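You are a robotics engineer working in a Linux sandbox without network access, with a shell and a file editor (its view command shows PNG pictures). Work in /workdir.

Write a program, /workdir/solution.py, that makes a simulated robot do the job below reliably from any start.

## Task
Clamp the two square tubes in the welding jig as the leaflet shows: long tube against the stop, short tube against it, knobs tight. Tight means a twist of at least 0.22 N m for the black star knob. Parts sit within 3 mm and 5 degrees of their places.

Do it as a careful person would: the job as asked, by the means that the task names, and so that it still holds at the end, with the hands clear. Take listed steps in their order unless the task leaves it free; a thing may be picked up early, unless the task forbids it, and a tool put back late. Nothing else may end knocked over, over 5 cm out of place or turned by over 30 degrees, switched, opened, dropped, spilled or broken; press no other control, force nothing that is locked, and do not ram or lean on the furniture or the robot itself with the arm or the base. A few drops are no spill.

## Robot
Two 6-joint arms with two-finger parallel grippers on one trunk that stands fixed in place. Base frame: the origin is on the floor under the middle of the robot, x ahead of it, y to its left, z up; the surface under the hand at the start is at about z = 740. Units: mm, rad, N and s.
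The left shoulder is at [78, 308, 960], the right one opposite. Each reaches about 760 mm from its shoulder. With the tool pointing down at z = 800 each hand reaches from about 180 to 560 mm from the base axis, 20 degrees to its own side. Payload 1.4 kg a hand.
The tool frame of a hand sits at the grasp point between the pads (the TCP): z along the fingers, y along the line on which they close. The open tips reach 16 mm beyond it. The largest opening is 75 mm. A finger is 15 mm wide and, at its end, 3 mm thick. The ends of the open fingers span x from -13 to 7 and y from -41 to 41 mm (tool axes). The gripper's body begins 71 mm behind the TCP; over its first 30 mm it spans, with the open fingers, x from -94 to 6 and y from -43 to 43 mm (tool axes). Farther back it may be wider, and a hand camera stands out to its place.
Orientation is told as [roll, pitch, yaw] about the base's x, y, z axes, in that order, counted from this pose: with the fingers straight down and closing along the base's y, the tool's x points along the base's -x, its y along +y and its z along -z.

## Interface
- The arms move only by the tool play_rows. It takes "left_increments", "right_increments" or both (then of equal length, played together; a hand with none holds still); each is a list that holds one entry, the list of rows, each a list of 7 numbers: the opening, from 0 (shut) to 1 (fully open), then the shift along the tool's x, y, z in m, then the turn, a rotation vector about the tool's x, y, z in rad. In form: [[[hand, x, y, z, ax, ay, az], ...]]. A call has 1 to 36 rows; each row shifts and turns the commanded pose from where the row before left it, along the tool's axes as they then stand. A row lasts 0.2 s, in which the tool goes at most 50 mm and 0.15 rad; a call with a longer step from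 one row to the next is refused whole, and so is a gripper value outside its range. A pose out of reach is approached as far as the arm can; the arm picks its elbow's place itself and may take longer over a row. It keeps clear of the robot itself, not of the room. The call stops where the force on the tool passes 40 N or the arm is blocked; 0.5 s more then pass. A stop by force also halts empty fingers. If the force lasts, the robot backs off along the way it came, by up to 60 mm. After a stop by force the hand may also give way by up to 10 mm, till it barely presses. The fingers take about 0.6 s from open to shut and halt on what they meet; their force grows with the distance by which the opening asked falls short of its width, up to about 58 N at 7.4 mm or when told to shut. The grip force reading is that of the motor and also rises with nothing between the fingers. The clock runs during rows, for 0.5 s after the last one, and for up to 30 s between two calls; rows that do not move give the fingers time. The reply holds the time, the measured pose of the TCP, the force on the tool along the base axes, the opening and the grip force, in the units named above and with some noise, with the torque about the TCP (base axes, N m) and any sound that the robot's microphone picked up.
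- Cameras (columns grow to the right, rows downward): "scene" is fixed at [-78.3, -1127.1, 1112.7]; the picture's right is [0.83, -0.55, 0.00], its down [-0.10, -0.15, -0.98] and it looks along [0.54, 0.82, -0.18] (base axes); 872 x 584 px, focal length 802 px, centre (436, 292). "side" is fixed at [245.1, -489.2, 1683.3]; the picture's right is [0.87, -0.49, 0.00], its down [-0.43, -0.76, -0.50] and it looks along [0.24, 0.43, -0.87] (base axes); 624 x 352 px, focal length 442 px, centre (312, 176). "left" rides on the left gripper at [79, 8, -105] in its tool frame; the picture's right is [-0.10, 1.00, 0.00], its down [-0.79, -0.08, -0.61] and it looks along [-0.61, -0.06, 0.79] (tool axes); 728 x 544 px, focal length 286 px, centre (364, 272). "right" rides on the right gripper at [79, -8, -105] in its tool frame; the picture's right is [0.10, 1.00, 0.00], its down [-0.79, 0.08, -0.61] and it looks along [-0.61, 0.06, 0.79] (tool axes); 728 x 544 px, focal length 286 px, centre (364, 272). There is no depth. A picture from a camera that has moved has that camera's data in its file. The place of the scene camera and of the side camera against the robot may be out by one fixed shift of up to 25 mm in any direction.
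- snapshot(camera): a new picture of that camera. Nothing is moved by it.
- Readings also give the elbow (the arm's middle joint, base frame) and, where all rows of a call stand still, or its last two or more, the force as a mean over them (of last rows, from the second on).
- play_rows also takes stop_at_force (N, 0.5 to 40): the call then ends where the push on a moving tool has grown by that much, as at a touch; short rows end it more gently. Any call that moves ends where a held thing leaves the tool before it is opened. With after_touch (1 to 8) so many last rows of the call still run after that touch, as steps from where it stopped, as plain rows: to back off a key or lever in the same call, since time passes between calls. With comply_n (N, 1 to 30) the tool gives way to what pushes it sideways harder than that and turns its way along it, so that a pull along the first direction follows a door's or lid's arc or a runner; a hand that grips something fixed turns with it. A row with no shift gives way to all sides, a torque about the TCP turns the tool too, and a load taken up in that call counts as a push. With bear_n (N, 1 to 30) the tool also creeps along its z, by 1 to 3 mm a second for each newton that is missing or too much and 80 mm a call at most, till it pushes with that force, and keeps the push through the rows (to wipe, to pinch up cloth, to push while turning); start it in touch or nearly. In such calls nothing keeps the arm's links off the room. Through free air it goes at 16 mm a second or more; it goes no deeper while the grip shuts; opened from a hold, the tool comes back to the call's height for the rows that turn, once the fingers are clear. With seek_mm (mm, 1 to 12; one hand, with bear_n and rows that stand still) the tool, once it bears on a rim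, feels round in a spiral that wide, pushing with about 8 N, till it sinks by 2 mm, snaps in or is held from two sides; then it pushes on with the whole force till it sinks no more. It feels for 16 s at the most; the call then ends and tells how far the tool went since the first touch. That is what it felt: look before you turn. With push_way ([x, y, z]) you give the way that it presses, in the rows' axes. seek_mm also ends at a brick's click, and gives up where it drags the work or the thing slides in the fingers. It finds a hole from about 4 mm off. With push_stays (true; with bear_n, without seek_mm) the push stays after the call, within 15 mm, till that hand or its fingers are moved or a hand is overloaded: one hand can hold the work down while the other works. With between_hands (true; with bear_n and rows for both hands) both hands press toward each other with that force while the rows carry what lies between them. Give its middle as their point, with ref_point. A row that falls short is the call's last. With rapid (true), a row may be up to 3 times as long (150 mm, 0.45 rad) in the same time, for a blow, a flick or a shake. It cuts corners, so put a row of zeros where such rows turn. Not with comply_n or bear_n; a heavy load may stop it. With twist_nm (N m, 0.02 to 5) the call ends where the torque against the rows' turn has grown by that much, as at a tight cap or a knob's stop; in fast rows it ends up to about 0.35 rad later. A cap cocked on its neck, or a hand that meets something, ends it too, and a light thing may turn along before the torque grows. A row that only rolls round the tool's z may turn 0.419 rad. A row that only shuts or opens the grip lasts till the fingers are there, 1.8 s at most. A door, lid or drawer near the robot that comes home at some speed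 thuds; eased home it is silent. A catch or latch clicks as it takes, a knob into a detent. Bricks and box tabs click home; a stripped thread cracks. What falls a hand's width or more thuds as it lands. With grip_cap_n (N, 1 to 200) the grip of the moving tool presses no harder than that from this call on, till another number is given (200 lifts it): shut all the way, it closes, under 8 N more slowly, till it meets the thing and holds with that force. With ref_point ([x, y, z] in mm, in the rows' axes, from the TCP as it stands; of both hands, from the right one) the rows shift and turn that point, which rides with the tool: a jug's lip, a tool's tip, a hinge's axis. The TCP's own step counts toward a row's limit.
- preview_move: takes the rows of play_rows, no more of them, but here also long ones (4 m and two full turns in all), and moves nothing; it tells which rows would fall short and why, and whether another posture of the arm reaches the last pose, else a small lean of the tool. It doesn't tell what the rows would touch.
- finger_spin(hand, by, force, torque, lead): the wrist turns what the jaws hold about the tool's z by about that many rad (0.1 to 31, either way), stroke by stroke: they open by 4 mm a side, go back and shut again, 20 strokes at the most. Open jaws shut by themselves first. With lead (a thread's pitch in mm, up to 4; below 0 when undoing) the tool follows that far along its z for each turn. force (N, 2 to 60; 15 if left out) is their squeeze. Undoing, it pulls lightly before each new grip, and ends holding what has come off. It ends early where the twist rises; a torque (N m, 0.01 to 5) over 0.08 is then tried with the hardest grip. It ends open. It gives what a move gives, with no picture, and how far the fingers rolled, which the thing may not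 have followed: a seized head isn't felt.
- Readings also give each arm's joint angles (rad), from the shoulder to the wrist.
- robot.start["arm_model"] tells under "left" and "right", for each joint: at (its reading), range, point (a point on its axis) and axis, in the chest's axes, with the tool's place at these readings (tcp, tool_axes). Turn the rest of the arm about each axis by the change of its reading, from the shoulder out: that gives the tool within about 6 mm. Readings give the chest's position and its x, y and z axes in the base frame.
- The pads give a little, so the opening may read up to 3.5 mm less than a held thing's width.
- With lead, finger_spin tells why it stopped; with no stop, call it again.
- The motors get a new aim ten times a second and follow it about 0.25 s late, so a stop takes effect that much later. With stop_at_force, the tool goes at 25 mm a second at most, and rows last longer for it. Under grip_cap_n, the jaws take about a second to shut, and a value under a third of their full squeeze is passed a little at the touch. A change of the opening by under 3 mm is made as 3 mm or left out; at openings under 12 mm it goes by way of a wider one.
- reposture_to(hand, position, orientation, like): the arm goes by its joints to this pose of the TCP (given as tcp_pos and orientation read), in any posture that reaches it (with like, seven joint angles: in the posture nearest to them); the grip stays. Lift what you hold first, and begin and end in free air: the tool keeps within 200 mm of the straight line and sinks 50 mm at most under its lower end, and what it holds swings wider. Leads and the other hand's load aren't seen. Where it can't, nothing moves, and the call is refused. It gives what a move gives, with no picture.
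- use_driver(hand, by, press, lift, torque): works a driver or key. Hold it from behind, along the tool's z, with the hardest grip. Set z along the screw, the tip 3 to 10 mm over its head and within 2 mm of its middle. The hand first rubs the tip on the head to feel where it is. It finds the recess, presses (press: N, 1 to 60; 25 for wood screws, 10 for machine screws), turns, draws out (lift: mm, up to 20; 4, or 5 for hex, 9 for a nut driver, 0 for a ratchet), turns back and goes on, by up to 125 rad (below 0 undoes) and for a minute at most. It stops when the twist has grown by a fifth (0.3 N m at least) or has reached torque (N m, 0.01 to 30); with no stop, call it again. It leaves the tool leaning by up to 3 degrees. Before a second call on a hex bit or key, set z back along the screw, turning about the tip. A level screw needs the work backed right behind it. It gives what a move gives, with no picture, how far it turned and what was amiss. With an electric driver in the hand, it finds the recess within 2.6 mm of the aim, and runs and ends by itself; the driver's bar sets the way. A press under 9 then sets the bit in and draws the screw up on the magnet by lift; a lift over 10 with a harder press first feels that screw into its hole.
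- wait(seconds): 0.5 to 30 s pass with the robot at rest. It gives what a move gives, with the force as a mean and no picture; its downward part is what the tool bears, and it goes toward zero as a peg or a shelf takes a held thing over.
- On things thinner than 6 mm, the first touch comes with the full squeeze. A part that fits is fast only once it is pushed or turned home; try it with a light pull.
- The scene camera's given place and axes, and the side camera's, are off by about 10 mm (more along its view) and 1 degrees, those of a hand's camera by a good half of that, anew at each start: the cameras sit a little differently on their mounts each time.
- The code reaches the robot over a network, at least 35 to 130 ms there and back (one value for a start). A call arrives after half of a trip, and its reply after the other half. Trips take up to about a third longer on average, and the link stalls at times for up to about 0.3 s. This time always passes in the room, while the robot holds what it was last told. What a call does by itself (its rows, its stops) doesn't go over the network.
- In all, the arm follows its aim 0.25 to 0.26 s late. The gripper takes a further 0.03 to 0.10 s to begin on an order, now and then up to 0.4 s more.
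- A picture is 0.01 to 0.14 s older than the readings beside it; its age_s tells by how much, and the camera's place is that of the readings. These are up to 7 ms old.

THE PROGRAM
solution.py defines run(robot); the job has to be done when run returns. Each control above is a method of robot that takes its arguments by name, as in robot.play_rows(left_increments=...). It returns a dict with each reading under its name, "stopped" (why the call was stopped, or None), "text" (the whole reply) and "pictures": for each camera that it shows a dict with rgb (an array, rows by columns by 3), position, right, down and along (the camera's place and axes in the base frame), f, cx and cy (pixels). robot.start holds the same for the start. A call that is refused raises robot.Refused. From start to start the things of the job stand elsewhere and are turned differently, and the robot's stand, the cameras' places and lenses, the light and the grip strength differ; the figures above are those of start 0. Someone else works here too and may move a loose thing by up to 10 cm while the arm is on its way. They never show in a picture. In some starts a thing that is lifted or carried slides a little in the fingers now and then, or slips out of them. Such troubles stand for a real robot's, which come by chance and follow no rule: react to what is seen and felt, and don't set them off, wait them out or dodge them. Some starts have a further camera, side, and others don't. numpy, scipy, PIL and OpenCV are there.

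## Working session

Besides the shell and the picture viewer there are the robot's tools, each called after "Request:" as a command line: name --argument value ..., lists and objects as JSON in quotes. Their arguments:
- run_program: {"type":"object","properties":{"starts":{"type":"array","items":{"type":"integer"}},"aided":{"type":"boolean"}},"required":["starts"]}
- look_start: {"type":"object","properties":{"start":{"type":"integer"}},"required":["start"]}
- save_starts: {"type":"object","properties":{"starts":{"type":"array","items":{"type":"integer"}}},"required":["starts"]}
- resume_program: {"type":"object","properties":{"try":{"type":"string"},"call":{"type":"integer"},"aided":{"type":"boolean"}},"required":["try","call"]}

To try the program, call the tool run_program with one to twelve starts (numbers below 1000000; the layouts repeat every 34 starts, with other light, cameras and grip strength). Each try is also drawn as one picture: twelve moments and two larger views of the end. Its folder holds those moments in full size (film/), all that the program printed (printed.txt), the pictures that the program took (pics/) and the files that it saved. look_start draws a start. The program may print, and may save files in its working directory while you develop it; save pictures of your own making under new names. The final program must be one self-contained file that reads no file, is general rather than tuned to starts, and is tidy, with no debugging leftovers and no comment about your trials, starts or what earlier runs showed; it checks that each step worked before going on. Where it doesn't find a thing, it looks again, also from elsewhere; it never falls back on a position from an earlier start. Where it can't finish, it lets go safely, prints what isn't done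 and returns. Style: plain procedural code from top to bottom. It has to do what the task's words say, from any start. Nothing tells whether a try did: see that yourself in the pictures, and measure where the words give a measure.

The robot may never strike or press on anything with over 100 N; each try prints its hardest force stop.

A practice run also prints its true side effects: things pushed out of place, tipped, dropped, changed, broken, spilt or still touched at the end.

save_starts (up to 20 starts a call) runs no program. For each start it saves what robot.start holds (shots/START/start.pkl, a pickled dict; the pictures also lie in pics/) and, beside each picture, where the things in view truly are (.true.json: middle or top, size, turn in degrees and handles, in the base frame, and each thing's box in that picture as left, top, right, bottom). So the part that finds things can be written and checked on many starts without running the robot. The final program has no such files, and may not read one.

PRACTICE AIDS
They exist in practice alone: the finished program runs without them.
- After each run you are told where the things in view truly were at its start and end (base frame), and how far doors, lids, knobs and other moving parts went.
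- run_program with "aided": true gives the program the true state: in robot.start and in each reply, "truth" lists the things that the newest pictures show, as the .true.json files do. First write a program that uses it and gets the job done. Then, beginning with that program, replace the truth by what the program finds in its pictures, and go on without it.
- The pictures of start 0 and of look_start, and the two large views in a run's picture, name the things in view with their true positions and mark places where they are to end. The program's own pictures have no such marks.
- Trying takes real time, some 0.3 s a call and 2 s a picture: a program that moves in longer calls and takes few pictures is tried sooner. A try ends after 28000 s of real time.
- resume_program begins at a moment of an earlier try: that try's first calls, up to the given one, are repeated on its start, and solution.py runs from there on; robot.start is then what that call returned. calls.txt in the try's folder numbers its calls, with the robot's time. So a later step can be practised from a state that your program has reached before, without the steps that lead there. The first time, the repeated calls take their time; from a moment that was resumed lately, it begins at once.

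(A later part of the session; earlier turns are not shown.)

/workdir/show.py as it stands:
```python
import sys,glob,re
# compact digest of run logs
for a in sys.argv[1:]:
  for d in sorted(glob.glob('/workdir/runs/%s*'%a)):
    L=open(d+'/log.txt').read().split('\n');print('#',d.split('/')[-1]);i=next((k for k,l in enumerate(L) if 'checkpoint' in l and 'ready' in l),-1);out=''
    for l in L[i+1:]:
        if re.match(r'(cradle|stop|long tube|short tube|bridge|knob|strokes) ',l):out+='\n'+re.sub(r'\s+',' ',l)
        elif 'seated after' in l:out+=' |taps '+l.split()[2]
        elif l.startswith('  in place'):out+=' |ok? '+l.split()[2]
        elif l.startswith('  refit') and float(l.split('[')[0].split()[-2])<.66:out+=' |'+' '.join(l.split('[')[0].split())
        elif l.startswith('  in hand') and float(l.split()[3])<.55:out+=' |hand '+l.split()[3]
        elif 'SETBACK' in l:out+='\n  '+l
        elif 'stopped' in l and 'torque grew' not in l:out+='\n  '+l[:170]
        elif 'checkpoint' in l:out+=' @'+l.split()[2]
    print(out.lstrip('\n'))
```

Request:
run_program --starts '[0,1,3,4,5,24,28,30]'

```text
start 0: the program ran to its end; ended at 787 s after 454 calls; force stops 0; side effects: none; picture: runs/020_start0/film.png
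truly, at the start (base frame, mm): fixture plate middle [540.0, -20.0, 781.0], turned -90.0 degrees; blue tube cradle middle [446.0, 432.0, 760.0], turned 145.0 degrees; blue tube cradle middle [440.0, 200.0, 762.0], turned -90.0 degrees; blue tube cradle middle [520.0, 280.0, 762.0], turned -90.0 degrees; blue tube cradle middle [520.0, 200.0, 762.0], turned -90.0 degrees; orange end stop middle [754.0, 242.0, 765.0], turned -154.0 degrees; long square tube middle [714.0, -324.0, 752.0], turned 103.0 degrees; short square tube middle [559.0, -319.0, 770.0], turned -93.0 degrees; red clamp bridge middle [505.0, -282.0, 778.0], turned 81.0 degrees; black star knob middle [385.0, -284.0, 772.0], turned -124.0 degrees; black star knob middle [521.0, -415.0, 772.0], turned 81.0 degrees; tube board middle [514.0, -316.0, 749.0], turned -93.0 degrees; locator rack middle [520.0, 240.0, 749.0], turned -90.0 degrees
truly, at the end (base frame, mm): fixture plate middle [540.0, -20.0, 781.0], turned -90.0 degrees; blue tube cradle middle [590.0, -70.0, 770.0], turned 91.0 degrees; blue tube cradle middle [490.0, -20.0, 770.0], turned 0.0 degrees; blue tube cradle middle [590.0, 30.0, 770.0], turned -91.0 degrees; blue tube cradle middle [540.0, -20.0, 770.0], turned -179.0 degrees; orange end stop middle [590.0, 80.0, 775.0], turned 162.0 degrees; long square tube middle [759.0, -316.0, 752.0], turned 108.0 degrees; short square tube middle [558.0, -319.0, 770.0], turned -93.0 degrees; red clamp bridge middle [504.0, -282.0, 778.0], turned 81.0 degrees; black star knob middle [384.0, -285.0, 772.0], turned -124.0 degrees; black star knob middle [521.0, -415.0, 772.0], turned 81.0 degrees; tube board middle [513.0, -316.0, 749.0], turned -93.0 degrees; locator rack middle [520.0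, 240.0, 749.0], turned -90.0 degrees
Trying again: the cradle slipped out of the fingers
solution.py:1127: RuntimeWarning: invalid value encountered in sqrt
  chosen.append(left.pop(np.argmax(np.minimum(novelty + 0.1, 0.7) * sights[:, 2] ** 0.5 / np.sum(sights ** 2, axis=1))))
Trying again: the long tube was not gripped as meant
Trying again: the long tube was not gripped as meant
Trying again: the long tube was not gripped as meant
Trying again: no grip takes the long tube to its place
Trying again: no grip takes the long tube to its place
Trying again: no grip takes the long tube to its place
Trying again: no grip takes the long tube to its place
Trying again: no grip takes the long tube to its place
Trying again: no grip takes the long tube to its place
Trying again: no grip takes the long tube to its place
Stopped: the long tube does not get into its place. Not done: long tube, short tube, bridge, knob, knob.

start 1: the program ran to its end; ended at 1233 s after 562 calls; force stops 0; side effects: none; picture: runs/020_start1/film.png
truly, at the start (base frame, mm): fixture plate middle [490.0, 30.0, 781.0], turned -90.0 degrees; blue tube cradle middle [651.0, 358.0, 760.0], turned 101.0 degrees; blue tube cradle middle [367.0, 463.0, 760.0], turned -162.0 degrees; blue tube cradle middle [470.0, 330.0, 762.0], turned -90.0 degrees; blue tube cradle middle [470.0, 250.0, 762.0], turned -90.0 degrees; orange end stop middle [550.0, 290.0, 767.0], turned -90.0 degrees; long square tube middle [571.0, -286.0, 770.0], turned -97.0 degrees; short square tube middle [506.0, -278.0, 770.0], turned -97.0 degrees; red clamp bridge middle [442.0, -270.0, 778.0], turned -97.0 degrees; black star knob middle [313.0, -187.0, 754.0], turned 76.0 degrees; black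 star knob middle [357.0, -377.0, 772.0], turned 56.0 degrees; tube board middle [462.0, -273.0, 749.0], turned -97.0 degrees; locator rack middle [470.0, 290.0, 749.0], turned -90.0 degrees
truly, at the end (base frame, mm): fixture plate middle [490.0, 30.0, 781.0], turned -90.0 degrees; blue tube cradle middle [440.0, 30.0, 770.0], turned -180.0 degrees; blue tube cradle middle [540.0, 80.0, 770.0], turned 90.0 degrees; blue tube cradle middle [490.0, 30.0, 770.0], turned 180.0 degrees; blue tube cradle middle [540.0, -20.0, 770.0], turned -90.0 degrees; orange end stop middle [540.0, 130.0, 775.0], turned -97.0 degrees; long square tube middle [541.0, 19.0, 786.0], turned -90.0 degrees; short square tube middle [468.0, 30.0, 786.0], turned -180.0 degrees; red clamp bridge middle [465.0, 30.0, 786.0], turned -89.0 degrees; black star knob middle [465.0, -15.0, 821.0], turned 102.0 degrees; black star knob middle [465.0, 75.0, 821.0], turned 148.0 degrees; locator rack middle [469.0, 290.0, 749.0], turned -90.0 degrees; tube board middle [462.0, -273.0, 749.0], turned -97.0 degrees
Trying again: the cradle slipped out of the fingers
Trying again: the cradle has shifted in the fingers
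Trying again: the cradle is no longer where it was
Trying again: the knob is no longer where it was
Trying again: the knob was not gripped as meant

start 3: the program ran to its end; ended at 1136 s after 500 calls; force stops 0; side effects: none; picture: runs/020_start3/film.png
truly, at the start (base frame, mm): fixture plate middle [440.0, 30.0, 781.0], turned -90.0 degrees; blue tube cradle middle [299.0, 418.0, 760.0], turned -158.0 degrees; blue tube cradle middle [256.0, -78.0, 760.0], turned 110.0 degrees; blue tube cradle middle [420.0, 330.0, 762.0], turned -90.0 degrees; blue tube cradle middle [420.0, 250.0, 762.0], turned -90.0 degrees; orange end stop middle [665.0, 302.0, 765.0], turned -33.0 degrees; long square tube middle [516.0, -261.0, 770.0], turned -92.0 degrees; short square tube middle [451.0, -259.0, 770.0], turned -92.0 degrees; red clamp bridge middle [387.0, -256.0, 778.0], turned -92.0 degrees; black star knob middle [240.0, -195.0, 757.0], turned 83.0 degrees; black star knob middle [315.0, -332.0, 772.0], turned -104.0 degrees; tube board middle [407.0, -257.0, 749.0], turned -92.0 degrees; locator rack middle [420.0, 290.0, 749.0], turned -90.0 degrees
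truly, at the end (base frame, mm): fixture plate middle [440.0, 30.0, 781.0], turned -90.0 degrees; blue tube cradle middle [440.0, 30.0, 770.0], turned -180.0 degrees; blue tube cradle middle [490.0, 81.0, 770.0], turned 90.0 degrees; blue tube cradle middle [390.0, 30.0, 770.0], turned -180.0 degrees; blue tube cradle middle [490.0, -20.0, 770.0], turned -90.0 degrees; orange end stop middle [490.0, 130.0, 775.0], turned -88.0 degrees; long square tube middle [491.0, 19.0, 786.0], turned -90.0 degrees; short square tube middle [418.0, 30.0, 786.0], turned -179.0 degrees; red clamp bridge middle [416.0, 30.0, 786.0], turned -90.0 degrees; black star knob middle [415.0, -15.0, 821.0], turned 36.0 degrees; black star knob middle [415.0, 75.0, 821.0], turned -152.0 degrees; locator rack middle [420.0, 290.0, 749.0], turned -90.0 degrees; tube board middle [407.0, -257.0, 749.0], turned -92.0 degrees
Trying again: the knob is no longer where it was

start 4: the program ran to its end; ended at 1225 s after 581 calls; force stops 0; side effects: none; picture: runs/020_start4/film.png
truly, at the start (base frame, mm): fixture plate middle [490.0, 80.0, 781.0], turned -90.0 degrees; blue tube cradle middle [269.0, 280.0, 760.0], turned 166.0 degrees; blue tube cradle middle [357.0, 450.0, 757.0], turned 7.0 degrees; blue tube cradle middle [470.0, 380.0, 762.0], turned -90.0 degrees; blue tube cradle middle [470.0, 300.0, 762.0], turned -90.0 degrees; orange end stop middle [706.0, 337.0, 765.0], turned -2.0 degrees; long square tube middle [609.0, -234.0, 768.0], turned -119.0 degrees; short square tube middle [498.0, -239.0, 770.0], turned 94.0 degrees; red clamp bridge middle [440.0, -214.0, 778.0], turned -92.0 degrees; black star knob middle [349.0, -158.0, 772.0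], turned 113.0 degrees; black star knob middle [396.0, -377.0, 757.0], turned 177.0 degrees; locator rack middle [470.0, 340.0, 749.0], turned -90.0 degrees; tube board middle [460.0, -215.0, 749.0], turned -92.0 degrees
truly, at the end (base frame, mm): fixture plate middle [490.0, 80.0, 781.0], turned -90.0 degrees; blue tube cradle middle [540.0, 130.0, 770.0], turned -91.0 degrees; blue tube cradle middle [440.0, 80.0, 770.0], turned -180.0 degrees; blue tube cradle middle [540.0, 30.0, 770.0], turned 89.0 degrees; blue tube cradle middle [490.0, 80.0, 770.0], turned -180.0 degrees; orange end stop middle [540.0, 180.0, 775.0], turned -43.0 degrees; long square tube middle [540.0, 69.0, 786.0], turned -91.0 degrees; short square tube middle [467.0, 80.0, 786.0], turned 0.0 degrees; red clamp bridge middle [465.0, 80.0, 786.0], turned -90.0 degrees; black star knob middle [465.0, 125.0, 821.0], turned 131.0 degrees; black star knob middle [465.0, 35.0, 821.0], turned -37.0 degrees; locator rack middle [470.0, 340.0, 749.0], turned -90.0 degrees; tube board middle [460.0, -215.0, 749.0], turned -92.0 degrees
Trying again: the long tube does not sit right
Trying again: the long tube sits oddly in the fingers
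Trying again: the short tube is no longer where it was

start 5: the program ran to its end; ended at 1142 s after 514 calls; force stops 0; side effects: none; picture: runs/020_start5/film.png
truly, at the start (base frame, mm): fixture plate middle [540.0, 130.0, 781.0], turned -90.0 degrees; blue tube cradle middle [453.0, 508.0, 751.0], turned -74.0 degrees; blue tube cradle middle [367.0, 500.0, 760.0], turned -130.0 degrees; blue tube cradle middle [520.0, 430.0, 762.0], turned -90.0 degrees; blue tube cradle middle [520.0, 350.0, 762.0], turned -90.0 degrees; orange end stop middle [687.0, 430.0, 751.0], turned 92.0 degrees; long square tube middle [682.0, -144.0, 764.0], turned 67.0 degrees; short square tube middle [559.0, -158.0, 770.0], turned -89.0 degrees; red clamp bridge middle [494.0, -159.0, 778.0], turned -89.0 degrees; black star knob middle [432.0, -56.0, 772.0], turned -48.0 degrees; black star knob middle [389.0, -191.0, 772.0], turned 11.0 degrees; locator rack middle [520.0, 390.0, 749.0], turned -90.0 degrees; tube board middle [514.0, -158.0, 749.0], turned -89.0 degrees
truly, at the end (base frame, mm): fixture plate middle [540.0, 130.0, 781.0], turned -90.0 degrees; blue tube cradle middle [490.0, 130.0, 770.0], turned -177.0 degrees; blue tube cradle middle [590.0, 180.0, 770.0], turned -90.0 degrees; blue tube cradle middle [540.0, 130.0, 770.0], turned -180.0 degrees; blue tube cradle middle [590.0, 80.0, 770.0], turned -90.0 degrees; orange end stop middle [590.0, 230.0, 775.0], turned 87.0 degrees; long square tube middle [591.0, 108.0, 786.0], turned 90.0 degrees; short square tube middle [516.0, 130.0, 786.0], turned -179.0 degrees; red clamp bridge middle [515.0, 131.0, 786.0], turned -90.0 degrees; black star knob middle [515.0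, 175.0, 821.0], turned -32.0 degrees; black star knob middle [515.0, 85.0, 821.0], turned 13.0 degrees; locator rack middle [520.0, 390.0, 749.0], turned -90.0 degrees

start 24: the program ran to its end; ended at 1079 s after 486 calls; force stops 0; side effects: none; picture: runs/020_start24/film.png
truly, at the start (base frame, mm): fixture plate middle [440.0, 180.0, 781.0], turned -90.0 degrees; blue tube cradle middle [334.0, 593.0, 760.0], turned 175.0 degrees; blue tube cradle middle [524.0, 599.0, 760.0], turned 163.0 degrees; blue tube cradle middle [420.0, 480.0, 762.0], turned -90.0 degrees; blue tube cradle middle [420.0, 400.0, 762.0], turned -90.0 degrees; orange end stop middle [500.0, 440.0, 767.0], turned -90.0 degrees; long square tube middle [523.0, -123.0, 770.0], turned -91.0 degrees; short square tube middle [458.0, -121.0, 770.0], turned -91.0 degrees; red clamp bridge middle [393.0, -120.0, 778.0], turned -91.0 degrees; black star knob middle [210.0, -73.0, 754.0], turned -16.0 degrees; black star knob middle [226.0, -135.0, 754.0], turned 59.0 degrees; tube board middle [413.0, -120.0, 749.0], turned -91.0 degrees; locator rack middle [420.0, 440.0, 749.0], turned -90.0 degrees
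truly, at the end (base frame, mm): fixture plate middle [440.0, 180.0, 781.0], turned -90.0 degrees; blue tube cradle middle [490.0, 230.0, 770.0], turned 90.0 degrees; blue tube cradle middle [390.0, 180.0, 770.0], turned 180.0 degrees; blue tube cradle middle [489.0, 130.0, 770.0], turned 90.0 degrees; blue tube cradle middle [440.0, 180.0, 770.0], turned 180.0 degrees; orange end stop middle [490.0, 281.0, 775.0], turned -109.0 degrees; long square tube middle [490.0, 169.0, 786.0], turned -90.0 degrees; short square tube middle [417.0, 180.0, 786.0], turned 0.0 degrees; red clamp bridge middle [414.0, 180.0, 786.0], turned -90.0 degrees; black star knob middle [415.0, 135.0, 821.0], turned -92.0 degrees; black star knob middle [415.0, 225.0, 821.0], turned 42.0 degrees; locator rack middle [419.0, 440.0, 749.0], turned -90.0 degrees

start 28: the program ran to its end; ended at 1190 s after 544 calls; force stops 0; side effects: none; picture: runs/020_start28/film.png
truly, at the start (base frame, mm): fixture plate middle [540.0, 30.0, 781.0], turned -90.0 degrees; blue tube cradle middle [438.0, 436.0, 760.0], turned 89.0 degrees; blue tube cradle middle [440.0, 250.0, 762.0], turned -90.0 degrees; blue tube cradle middle [520.0, 330.0, 762.0], turned -90.0 degrees; blue tube cradle middle [520.0, 250.0, 762.0], turned -90.0 degrees; orange end stop middle [792.0, 288.0, 765.0], turned 2.0 degrees; long square tube middle [673.0, -258.0, 765.0], turned 43.0 degrees; short square tube middle [546.0, -261.0, 770.0], turned -90.0 degrees; red clamp bridge middle [481.0, -260.0, 778.0], turned -90.0 degrees; black star knob middle [378.0, -178.0, 772.0], turned -117.0 degrees; black star knob middle [390.0, -356.0, 772.0], turned 38.0 degrees; tube board middle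 [501.0, -260.0, 749.0], turned -90.0 degrees; locator rack middle [520.0, 290.0, 749.0], turned -90.0 degrees
truly, at the end (base frame, mm): fixture plate middle [540.0, 30.0, 781.0], turned -90.0 degrees; blue tube cradle middle [590.0, 81.0, 770.0], turned 89.0 degrees; blue tube cradle middle [540.0, 31.0, 770.0], turned -179.0 degrees; blue tube cradle middle [590.0, -19.0, 770.0], turned -91.0 degrees; blue tube cradle middle [490.0, 30.0, 770.0], turned -179.0 degrees; orange end stop middle [590.0, 130.0, 775.0], turned 23.0 degrees; long square tube middle [590.0, 16.0, 786.0], turned 90.0 degrees; short square tube middle [516.0, 30.0, 786.0], turned -179.0 degrees; red clamp bridge middle [515.0, 30.0, 786.0], turned -90.0 degrees; black star knob middle [515.0, 75.0, 821.0], turned -108.0 degrees; black star knob middle [515.0, -15.0, 821.0], turned 6.0 degrees; locator rack middle [519.0, 291.0, 749.0], turned -90.0 degrees; tube board middle [501.0, -260.0, 749.0], turned -90.0 degrees
Trying again: the cradle slipped out of the fingers

start 30: the program ran to its end; ended at 145 s after 94 calls; force stops 0; side effects: none; picture: runs/020_start30/film.png
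truly, at the start (base frame, mm): fixture plate middle [440.0, 80.0, 781.0], turned -90.0 degrees; blue tube cradle middle [390.0, 483.0, 760.0], turned -116.0 degrees; blue tube cradle middle [313.0, 449.0, 757.0], turned 23.0 degrees; blue tube cradle middle [420.0, 380.0, 762.0], turned -90.0 degrees; blue tube cradle middle [420.0, 300.0, 762.0], turned -90.0 degrees; orange end stop middle [500.0, 340.0, 767.0], turned -90.0 degrees; long square tube middle [581.0, -212.0, 766.0], turned -24.0 degrees; short square tube middle [454.0, -219.0, 770.0], turned -90.0 degrees; red clamp bridge middle [389.0, -219.0, 778.0], turned -90.0 degrees; black star knob middle [293.0, -152.0, 772.0], turned -89.0 degrees; black star knob middle [293.0, -396.0, 754.0], turned 10.0 degrees; tube board middle [409.0, -219.0, 749.0], turned -90.0 degrees; locator rack middle [420.0, 340.0, 749.0], turned -90.0 degrees
truly, at the end (base frame, mm): fixture plate middle [440.0, 80.0, 781.0], turned -90.0 degrees; blue tube cradle middle [390.0, 483.0, 760.0], turned -116.0 degrees; blue tube cradle middle [313.0, 449.0, 757.0], turned 23.0 degrees; blue tube cradle middle [420.0, 380.0, 762.0], turned -90.0 degrees; blue tube cradle middle [420.0, 300.0, 762.0], turned -90.0 degrees; orange end stop middle [500.0, 340.0, 767.0], turned -90.0 degrees; long square tube middle [581.0, -212.0, 766.0], turned -24.0 degrees; short square tube middle [454.0, -219.0, 770.0], turned -90.0 degrees; red clamp bridge middle [389.0, -219.0, 778.0], turned -90.0 degrees; black star knob middle [293.0, -152.0, 772.0], turned -89.0 degrees; black star knob middle [293.0, -396.0, 754.0], turned 10.0 degrees; locator rack middle [420.0, 340.0, 749.0], turned -90.0 degrees; tube board middle [409.0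, -219.0, 749.0], turned -90.0 degrees
Stopped: the left arm is held up. Not done: cradle, cradle, cradle, cradle, stop, long tube, short tube, bridge, knob, knob.
```

```bash
cd /workdir && python3 show.py 020 | cut -c1-260
```

```text
# 020_start0
cradle left 1.95 direct 22 tilt [-27.42 0.21] [-94.86 453.25 -9.93] 0.62
    stopped: stopped in row 6 (left hand): the held thing left the tool; the commanded pose is now the measured one []
  SETBACK the cradle slipped out of the fingers @115 |refit knob 0.62 579
cradle left 2.48 direct 22 tilt [-28.04 -0.1 ] [-19.93 300.87 -8.39] 0.11 |taps 10 |ok? 0.84 @298
cradle left 2.85 direct 22 tilt [-44.01 -0.23] [ -9.91 371.64 -9.97] 0.23 |taps 8 |ok? 0.91 @338
cradle left 2.69 direct 22 tilt [-40.22 -0.22] [-19.69 220.36 -8.39] 0.31 |taps 1 |ok? 0.92 |ok? 0.85 @363
cradle left 1.2 direct 38 tilt [-28.06 -0.07] [-100.46 220.74 -8.39] 0.09 |taps 1 |ok? 0.9 @382
stop left 2.14 direct 23 tilt [-52.26 0.12] [215.91 262.47 -9.97] 0.29 |taps 1 |ok? 0.9 @401
long tube right 17.31 direct 25 tilt [-35.96 23.84] [ 176.4 -306.89 -13.11] 1.59
    stopped: stopped in row 6 (right hand): the arm was blocked (hand on something outside); the commanded pose is now the measured one []
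  SETBACK the long tube was not gripped as meant @411
long tube right 18.37 direct 25 tilt [-35.62 28.73] [ 181.77 -306.56 -12.48] 1.87 |refit long tube 0.61 203
  SETBACK the long tube was not gripped as meant @426
long tube right 19.04 direct 25 tilt [-35.76 24.37] [ 209.66 -297.38 -12.69] 2.09
  SETBACK the long tube was not gripped as meant @444
long tube left inf direct 25 tilt [0. 0.] [ 229.13 -299.3 -12.77] 2.65
  SETBACK no grip takes the long tube to its place @452
long tube left inf direct 25 tilt [0. 0.] [ 229.13 -299.3 -12.77] 2.65
  SETBACK no grip takes the long tube to its place @452
long tube left inf direct 25 tilt [0. 0.] [ 229.13 -299.3 -12.77] 2.65
  SETBACK no grip takes the long tube to its place @452
long tube left inf direct 25 tilt [0. 0.] [ 229.13 -299.3 -12.77] 2.65
  SETBACK no grip takes the long tube to its place @452
long tube left inf direct 25 tilt [0. 0.] [ 229.13 -299.3 -12.77] 2.65
  SETBACK no grip takes the long tube to its place @452
long tube left inf direct 25 tilt [0. 0.] [ 229.13 -299.3 -12.77] 2.65
  SETBACK no grip takes the long tube to its place @452
long tube left inf direct 25 tilt [0. 0.] [ 229.13 -299.3 -12.77] 2.65
  SETBACK no grip takes the long tube to its place @452
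# 020_start1
cradle left 1.19 direct 38 tilt [-23.98 -0.25] [-122.28 430.57 -9.97] 0.25 |taps 1 |ok? 0.89 @123
cradle left 1.95 direct 22 tilt [-27.8 0.2] [160.89 325.98 -9.97] 0.28
    stopped: stopped in row 8 (left hand): the held thing left the tool; the commanded pose is now the measured one []
  SETBACK the cradle slipped out of the fingers @132
cradle left 2.47 direct 38 tilt [-40.14 -0.16] [-19.63 218.65 -7.36] 0.21 |taps 1 |ok? 0.88 @180
cradle left 1.37 direct 38 tilt [-8.06 -0.16] [-19.05 298.15 -7.36] 0.17 |taps 4 |ok? 0.87 @207
cradle left 5.96 VIA 22 tilt [-32.72 0.04] [132.98 207.19 -10.87] 52.72
  SETBACK the cradle has shifted in the fingers |hand 0.53 @223
cradle left 2.19 direct 22 tilt [20.58 -0.42] [-125.48 63.6 0.09] 52.58 |refit cradle 0.21 144
  SETBACK the cradle is no longer where it was @225
cradle left 2.53 direct 22 tilt [12.55 0.09] [-124.53 93.51 -10.9 ] 52.55 |taps 1 |ok? 0.94 @251
stop left 0.4 direct 23 tilt [-16.02 0.15] [ 60.22 258.26 -7.36] 0.16 |taps 1 |ok? 0.91 @270
long tube right 2.77 direct 25 tilt [-41.89 0.71] [ 80.44 -318.09 3.88] 0.72 |taps 1 |ok? 0.96 @291
short tube right 1.59 direct 25 tilt [-17.64 0.16] [ 16.22 -308.69 3.94] 0.39 |taps 1 |ok? 0.88 @311
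bridge right 1.52 direct 22.0 tilt [-24.05 -0.08] [ -48.82 -301.31 -8.88] 0.1 |taps 1 |ok? 0.94 @329
knob right 0.81 direct 31.5 tilt [-27.42 0.09] [-134.47 -408.37 -8.86] 0.58 |refit knob 0.16 132
  SETBACK the knob is no longer where it was @331
knob right 0.81 direct 31.5 tilt [-28.02 0.13] [-106.72 -348.88 -8.29] 0.13 |taps 1
strokes left 1.24 120.0 300.0 tilt [-12. 0.] [ 2.43 0. 27.64] |ok? 0.77 @440
knob left 1.58 direct 35.4 tilt [-29.04 -0.58] [-176.87 -217.48 -23.12] 1.19
    stopped: None ["left hand out of reach, approached as far as the arm can: row 1 (row 1: the arm would meet the robot's body; short by 5.0 mm and 0.0 rad)"]
    stopped: None ["left hand out of reach, approached as far as the arm can: row 1 (row 1: the arm would meet the robot's body; short by 14.0 mm and 0.017 rad)"]
    stopped: None ["left hand out of reach, approached as far as the arm can: row 1 (row 1: the arm would meet the robot's body; short by 14.0 mm and 0.017 rad)"]
    stopped: None ["left hand out of reach, approached as far as the arm can: row 1 (row 1: the arm would meet the robot's body; short by 14.0 mm and 0.017 rad)"]
  SETBACK the knob was not gripped as meant @449
knob right 1.52 direct 35.4 tilt [-20.95 0.16] [-177.97 -217.37 -25.83] 0.97 |taps 1
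strokes right 1.3 90.0 210.0 tilt [-20. 0.] [ 3.33 0. 27.24] |ok? 0.71 @560
# 020_start24
cradle left 0.47 direct 38 tilt [ 0.59 -0.25] [-105.5 411.06 -9.93] 0.64 |taps 1 |ok? 0.89 @124
cradle left 0.78 direct 38 tilt [-7.99 0.02] [-19.8 299.19 -7.84] 0.03 |taps 1 |ok? 0.89 @143
cradle left 0.63 direct 38 tilt [-4.28 -0. ] [-19.88 219.39 -7.84] 0.28 |taps 1 |ok? 0.86 @161
cradle left 1.29 direct 38 tilt [-28.42 -0.5 ] [ 85.39 417.97 -9.93] 0.66 |taps 1 |ok? 0.89 @179
stop left 0.3 direct 23 tilt [-12.87 0.08] [ 61.1 259.41 -7.84] 0.88 |taps 2 |ok? 0.88 @202
long tube left 2.59 direct 25 tilt [-48.18 1.04] [ 83.83 -303.97 5.85] 1.06 |taps 1 |ok? 0.88 @221
short tube left 2.01 direct 25 tilt [-23.85 0.54] [ 17.53 -302.06 5.56] 0.56 |taps 1 |ok? 0.89 @241
bridge left 1.42 direct 22.0 tilt [-19.99 -0.24] [ -47.78 -300.59 -7.15] 0.24 |taps 1 |ok? 0.9 @261
knob left 0.66 direct 35.4 tilt [-8.38 0.21] [-215.32 -315.75 -25.93] 0.43 |taps 1
strokes left 0.82 100.0 280.0 tilt [-4. 0.] [ 1.49 0. 27.91] |ok? 0.71 @364
knob left 11.41 VIA 35.4 tilt [28.19 -0.38] [-230.98 -253.69 2.11] 179.58 @378
knob right 2.37 direct 35.4 tilt [28.24 -0.38] [ -78.23 -263.75 8.99] 88.24 |refit knob 0.64 104 |taps 2
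strokes left 1.14 110.0 290.0 tilt [-8. 0.] [ 1.96 0. 27.79] |ok? 0.77 @484
# 020_start28
cradle left 1.77 direct 22 tilt [-24. -0.18] [-102.17 405.49 -9.98] 0.18 |taps 2 |ok? 0.84 @126
cradle left 2.45 direct 22 tilt [-36.07 0.33] [-20.04 219.65 -7.4 ] 0.34
    stopped: stopped in row 9 (left hand): the held thing left the tool; the commanded pose is now the measured one []
  SETBACK the cradle slipped out of the fingers @135
cradle left 2.86 direct 22 tilt [-36.33 0.22] [-19.95 299.8 -7.4 ] 0.4 |taps 2 |ok? 0.82 @188
cradle left 2.4 direct 22 tilt [-32.18 0.04] [-99.91 219.53 -7.4 ] 0.18 |taps 1 |ok? 0.89 @206
cradle left 6.84 VIA 22 tilt [-1.74 -0.74] [ -0.15 150.93 -11.72] 46.26 |taps 1 @224
cradle left 1.17 direct 38 tilt [-27.81 0.18] [-47.74 99.86 -0.49] 0.26 |taps 2 |ok? 0.82 @246
stop left 11.81 direct 23 tilt [-56.22 15.85] [252.08 257.73 -9.91] 0.82 |taps 1 |ok? 0.88 @266
long tube right 4.48 direct 25 tilt [-47.63 5.06] [ 134.48 -289.63 -0.62] 7.94 |taps 1 |ok? 0.93 @287
short tube right 2.04 direct 25 tilt [-18.16 0.43] [ 5.7 -291.75 4.35] 0.46 |taps 1 |ok? 0.93 @306
bridge right 1.94 direct 22.0 tilt [-32.09 0.14] [ -59.14 -290.83 -7.77] 0.17 |taps 1 |ok? 0.93 @327
knob left 1.02 direct 31.5 tilt [-27.98 0. ] [-161.85 -209.45 -7.9 ] 0.02 |taps 1
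strokes left 1.24 300.0 480.0 tilt [-20. 0.] [-3.33 0. 27.24] |ok? 0.73 @439
knob right 0.93 direct 31.5 tilt [-23.02 0.38] [-150.25 -386.4 -7.72] 1.05 |taps 1
strokes right 1.46 270.0 390.0 tilt [-28. 0.] [-4.17 0. 26.71] |ok? 0.7 @542
# 020_start3
cradle left 0.58 direct 38 tilt [-8.08 0.23] [-183.64 -107.89 -9.97] 0.25 |taps 1 |ok? 0.89 @123
cradle left 1.23 direct 38 tilt [-23.94 0.07] [-19.03 220.02 -7.66] 0.09 |taps 1 |ok? 0.88 @139
cradle left 0.58 direct 38 tilt [-4.23 -0.09] [-140.41 387.31 -9.97] 0.25 |taps 2 |ok? 0.88 @160
cradle left 1.3 direct 38 tilt [-16.4 -0.19] [-19.56 300.31 -7.66] 0.44 |taps 1 |ok? 0.9 @179
stop left 0.83 direct 23 tilt [-32.24 0.58] [225.65 272.35 -9.93] 0.63 |taps 1 |ok? 0.87 @198
long tube right 1.3 direct 25 tilt [-23.76 -0.67] [ 76.85 -291.47 5.16] 0.71 |taps 1 |ok? 0.96 @218
short tube right 1.25 direct 25 tilt [-11.97 -1.13] [ 11.65 -289.08 4.88] 1.13 |taps 1 |ok? 0.86 @239
bridge right 1.39 direct 22.0 tilt [-16.06 -0.04] [ -53.45 -286.62 -7.8 ] 0.08 |taps 1 |ok? 0.9 @258
knob right 0.73 direct 31.5 tilt [-19.51 -0.15] [-125.44 -362.48 -7.8 ] 0.51 |taps 2
strokes left 1.14 120.0 300.0 tilt [-8. 0.] [ 1.96 0. 27.79] |ok? 0.74 @365
knob right 8.19 VIA 35.4 tilt [10.59 11.57] [-186.6 -226.72 -9.42] 89.2 @380
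knob right 1.97 direct 35.4 tilt [37.96 0.52] [ -44.66 -205.75 8.52] 89.96 |refit knob 0.53 85
  SETBACK the knob is no longer where it was @382
knob right 2.57 direct 35.4 tilt [29.92 -8.37] [ -41.89 -205.99 8.83] 90.27 |taps 3
strokes right 0.95 50.0 230.0 tilt [-12. 0.] [ 2.43 0. 27.64] |ok? 0.73 @498
# 020_start30
    stopped: None ["left hand out of reach, approached as far as the arm can: row 12 (row 12: the arm would meet the robot's body; short by 6.0 mm and 0.122 rad)"]
    stopped: None ["left hand out of reach, approached as far as the arm can: row 1 (row 1: the arm would meet the robot's body; short by 6.0 mm and 0.14 rad)"]
    stopped: None ["left hand out of reach, approached as far as the arm can: row 1 (row 1: the arm would meet the robot's body; short by 6.0 mm and 0.14 rad)"]
# 020_start4
cradle left 1.05 direct 38 tilt [11.86 -0.58] [-221. 199.44 -9.94] 0.6 |taps 2 |ok? 0.83 @124
cradle left 1.67 direct 38 tilt [-32.1 -0.21] [-20.08 299.24 -7.65] 0.24 |taps 1 |ok? 0.78 @143
cradle left 0.86 direct 38 tilt [-7.8 -0.1] [-19.74 219.21 -7.65] 0.23 |taps 1 |ok? 0.87 @161
cradle left 2.05 direct 22 tilt [40.52 0.01] [-132.67 365.97 -10.92] 52.52 |taps 2 |ok? 0.81 @183
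stop left 1.35 direct 23 tilt [-43.95 -0.1 ] [215.16 257.43 -9.99] 0.11 |taps 1 |ok? 0.9 @202
long tube right 3.19 direct 25 tilt [-44.56 14.14] [ 119.69 -313.5 3.08] 16.04 |hand 0.43 |hand 0.22 |hand 0.47 |taps 3 |ok? 0.82 |ok? 0.79 |ok? 0.78
  SETBACK the long tube does not sit right @242
long tube left 1.68 direct 25 tilt [-32.55 -0.37] [51.55 -4.33 28.83] 170.54 |hand 0.41 |hand 0.33 |hand 0.41 |hand 0.35 |hand 0.35 |hand 0.27 |hand 0.35 |hand 0.44 |hand 0.29
  SETBACK the long tube sits oddly in the fingers |hand 0.45 @275
long tube left 1.1 direct 25 tilt [-25.09 0.92] [-120.92 -56.68 -10.38] 1.43 |taps 1 |ok? 0.92 @295
short tube right 2.17 direct 25 tilt [-18.35 -0.28] [ 8.54 -318.95 5.11] 0.45 |refit short tube 0.24 120
  SETBACK the short tube is no longer where it was @298
short tube right 2.32 direct 25 tilt [-18.16 0.7 ] [ 60.39 -331.53 4.99] 0.71 |taps 1 |ok? 0.95 @346
bridge right 1.54 direct 22.0 tilt [-31.97 -0.15] [ -48.79 -293.62 -7.75] 0.16 |taps 1 |ok? 0.91 @365
knob left 0.84 direct 31.5 tilt [-19.92 0.44] [-140.07 -237.35 -7.74] 0.44 |taps 1
strokes left 0.89 110.0 290.0 tilt [-12. 0.] [ 2.43 0. 27.64] |ok? 0.67 @469
knob right 3.19 direct 35.4 tilt [ 25.63 -12.08] [ -92.08 -442.21 -9.05] 90.25 |taps 2
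strokes left 1.35 120.0 300.0 tilt [-16. 0.] [ 2.89 0. 27.45] |ok? 0.75 @579
# 020_start5
cradle left 1.6 direct 22 tilt [-16.17 -0. ] [-174.05 369.35 -9.98] 0.17 |taps 1 |ok? 0.9 @123
cradle left 1.9 direct 22 tilt [-23.92 -0.09] [-20.62 219.47 -8.02] 0.12 |taps 4 |ok? 0.92 @153
cradle left 1.23 direct 38 tilt [-8.4 -0.09] [-20.62 299.89 -8.02] 0.41 |taps 3 |ok? 0.85 @177
cradle left 2.8 direct 38 tilt [34.32 -0.18] [-86.67 374.85 -14.81] 90.32 |taps 8 |ok? 0.91 @219
stop left 9.45 VIA 23 tilt [-42.05 0.03] [138.56 299.69 -14.5 ] 89.95 @233
stop left 2.52 direct 23 tilt [34.18 0.52] [-139.08 56.18 -15.13] 90.19 |taps 1 |ok? 0.89 @251
long tube right 11.31 direct 25 tilt [-41.22 0.07] [ 142.66 -273.61 -1.75] 13.28 |taps 1 |ok? 0.82 @269
short tube right 2.7 direct 25 tilt [-42.09 0.65] [ 18.48 -287.75 4.15] 0.66 |taps 1 |ok? 0.91 @290
bridge right 2.44 direct 22.0 tilt [-47.9 0.06] [ -46.29 -288.38 -8.45] 0.12 |taps 1 |ok? 0.9 @309
knob left 0.7 direct 31.5 tilt [-16.45 0.35] [-108.01 -186.35 -8.49] 0.57 |taps 1
strokes left 0.94 280.0 460.0 tilt [-12. 0.] [-2.43 0. 27.64] |ok? 0.65 @411
knob left 0.86 direct 31.5 tilt [-27.83 0.7 ] [-150.98 -319.7 -8.46] 0.72 |taps 1
strokes left 1.16 290.0 470.0 tilt [-16. 0.] [-2.89 0. 27.45] |ok? 0.77 @512
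```

```bash
cd /workdir; for s in "5 251 269" "28 266 287"; do set -- $s; sed -n "/checkpoint $2/,/checkpoint $3/p" runs/020_start$1/log.txt | grep -v "^  plate"| cut -c1-130; done; echo; sed -n "/checkpoint 401/,/checkpoint 444/p" runs/020_start0/log.txt | grep -v "^  plate"| cut -c1-170; sed -n "/checkpoint 126/,/checkpoint 135/p" runs/020_start28/log.txt | cut -c1-130; sed -n 127,136p runs/020_start28/calls.txt | tr '\n' ';'; ls runs/020_start28/film
```

```text
== checkpoint 251 stop t 430.0 78.4 views 80 cpu 83.91
long tube right 11.31 direct 25 tilt [-41.22   0.07] [ 142.66 -273.61   -1.75] 13.28
  refit long tube 0.87 249 [ 0.18  1.84 -1.33  0.62  0.45  0.05]
  at grip [ 0.34  0.65  0.42 -0.03 -0.22  0.13] [3.8 0.  0.5] slant 16.0
  closed [-1.22  1.44  1.86  0.51  0.48  0.21] 24.8 [-1.4  0.3 -0.1] 60.7
  in hand None 0.8 97 [-0.78 -0.03 -1.41 -0.07 -0.14 -0.21] width 24.8
    stage -11.0 [-1.66 -3.17 10.39 -1.24  0.91 -0.45] [-0.3 -0.7 -1.7]
    stage -7.0 [-1.87 -2.99  9.1  -0.8   0.67 -0.46] [ 0.4 -0.3 -1.5]
    stage -3.0 [-1.62 -2.22  7.38 -0.16  0.76 -0.07] [-0.1 -0.9 -0.2]
  seated after 1 7.38
    stage 11.0 [-0.61  2.64  0.63 -0.55  1.11 -0.29] [-0.1 -2.5 -0.9]
  in place 0.82 170 [-0.06  0.1  -0.61 -0.53  3.63  0.13]
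== checkpoint 269 long tube t 444.0 470.0 views 83 cpu 94.98
== checkpoint 266 stop t 455.1 291.9 views 86 cpu 62.76
long tube right 4.48 direct 25 tilt [-47.63   5.06] [ 134.48 -289.63   -0.62] 7.94
  refit long tube 0.9 179 [-1.69 -0.62 -1.19 -0.81 -0.26 -0.81]
  at grip [ 0.06 -0.48  0.9   0.11  0.28 -0.23] [0.5 0.4 0.3] slant 0.0
  closed [ 0.36 -0.37  0.9  -0.02  0.29 -0.17] 24.8 [1.1 0.  1.3] 60.1
  in hand None 0.58 122 [ 9.28  1.48  7.34  0.63  0.01 -0.64] width 24.8
    stage -11.0 [-0.9  -0.94  6.76 -0.78  0.39 -0.12] [ 5.3  1.6 -3.2]
    stage -7.0 [-1.13 -1.59  5.71 -0.57  0.56 -0.2 ] [-1.1  0.8 -2.4]
    stage -3.0 [-1.35 -1.48  4.01 -0.67  0.36  0.02] [-1.7 -0.7 -2.5]
    stage 1.0 [-1.36 -1.11 -2.32 -0.66  0.4  -0.25] [-0.7  0.  -3.2]
    stage 5.0 [-1.51 -0.85 -5.73 -0.58  0.45 -0.27] [-0.7  0.  -2.9]
  seated after 1 -5.73
    stage 11.0 [-0.51  4.82 -1.95 -0.89  0.63 -0.29] [ 0.6 -1.3 -0.1]
  in place 0.93 104 [ 0.25 -0.37 -0.69 -0.15 -0.33 -0.17]
== checkpoint 287 long tube t 459.9 490.8 views 89 cpu 64.15

== checkpoint 401 stop t 634.3 419.5 views 153 cpu 69.25
long tube right 17.31 direct 25 tilt [-35.96  23.84] [ 176.4  -306.89  -13.11] 1.59
  refit long tube 0.72 217 [-1.16 -0.69 -0.72 -0.13  1.79  0.19]
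  at grip [ -9.15   0.07 -17.28  -0.22   1.93   0.11] [ 3.4 -0.3 -1.4] slant 28.0
  closed [ -9.15   0.07 -17.28  -0.22   1.93   0.11] 44.0 [ 3.4 -0.3 -1.4] 0.1
  stopped: stopped in row 6 (right hand): the arm was blocked (hand on something outside); the commanded pose is now the measured one []
SETBACK the long tube was not gripped as meant
== checkpoint 411 stage t 649.9 663.8 views 154 cpu 81.07
   cand long tube [ 185.25 -300.09] score 0.65 890 tint 1.35 [ 181.77 -306.56  -16.62] 1.87
long tube right 18.37 direct 25 tilt [-35.62  28.73] [ 181.77 -306.56  -12.48] 1.87
  refit long tube 0.61 203 [-10.04   0.61  -0.38  -1.25   2.47  -0.74]
  at grip [-0.24  0.38  1.57  0.07  0.09 -0.06] [-1.3  0.  -0.2] slant 34.0
  closed [ 4.47  0.36 11.63  0.29 -1.5  -0.26] 0.0 [-1.8  0.1  2.2] 44.2
SETBACK the long tube was not gripped as meant
== checkpoint 426 stage t 649.9 702.6 views 159 cpu 94.48
   cand long tube [ 211.74 -295.95] score 0.78 943 tint 1.19 [ 209.66 -297.38  -15.85] 2.09
long tube right 19.04 direct 25 tilt [-35.76  24.37] [ 209.66 -297.38  -12.69] 2.09
  refit long tube 0.67 197 [-0.97 -0.95 -0.48 -1.8   1.62 -0.89]
  at grip [-0.55 -1.37 -2.57  0.02 -1.81  0.25] [-3.7 -1.   1.1] slant 28.0
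  closed [ 1.03  1.03  5.78  0.12 -2.57  0.43] 0.0 [-3.5 -1.2 -0.1] 43.4
SETBACK the long tube was not gripped as meant
== checkpoint 444 stage t 649.9 741.1 views 164 cpu 107.16
== checkpoint 126 cradle t 213.7 83.3 views 55 cpu 34.96
cradle left 2.45 direct 22 tilt [-36.07   0.33] [-20.04 219.65  -7.4 ] 0.34
  refit cradle 0.79 118 [ 0.54 -0.09 -0.69 -0.19  0.02  0.17]
  at grip [ 1.   -0.02  0.7  -0.07  0.08  0.1 ] [-0.2 -0.4  0.6] slant 0.0
  closed [ 1.   -0.42  0.71  0.02  0.08  0.06] 21.3 [-0.1  0.   1.3] 59.7
  stopped: stopped in row 9 (left hand): the held thing left the tool; the commanded pose is now the measured one []
SETBACK the cradle slipped out of the fingers
== checkpoint 135 stage t 228.9 83.3 views 56 cpu 35.65
127 216.4 s play_rows;128 216.4 s snapshot;129 217.9 s play_rows;130 219.3 s play_rows;131 220.5 s play_rows;132 222.7 s play_rows;133 225.4 s play_rows;134 227.7 s play_rows;135 228.9 s play_rows;136 233.9 s play_rows;00_0s.png
01_42s.png
02_77s.png
03_113s.png
04_187s.png
05_264s.png
06_410s.png
07_567s.png
08_757s.png
09_885s.png
10_1038s.png
11_1190s.png
```

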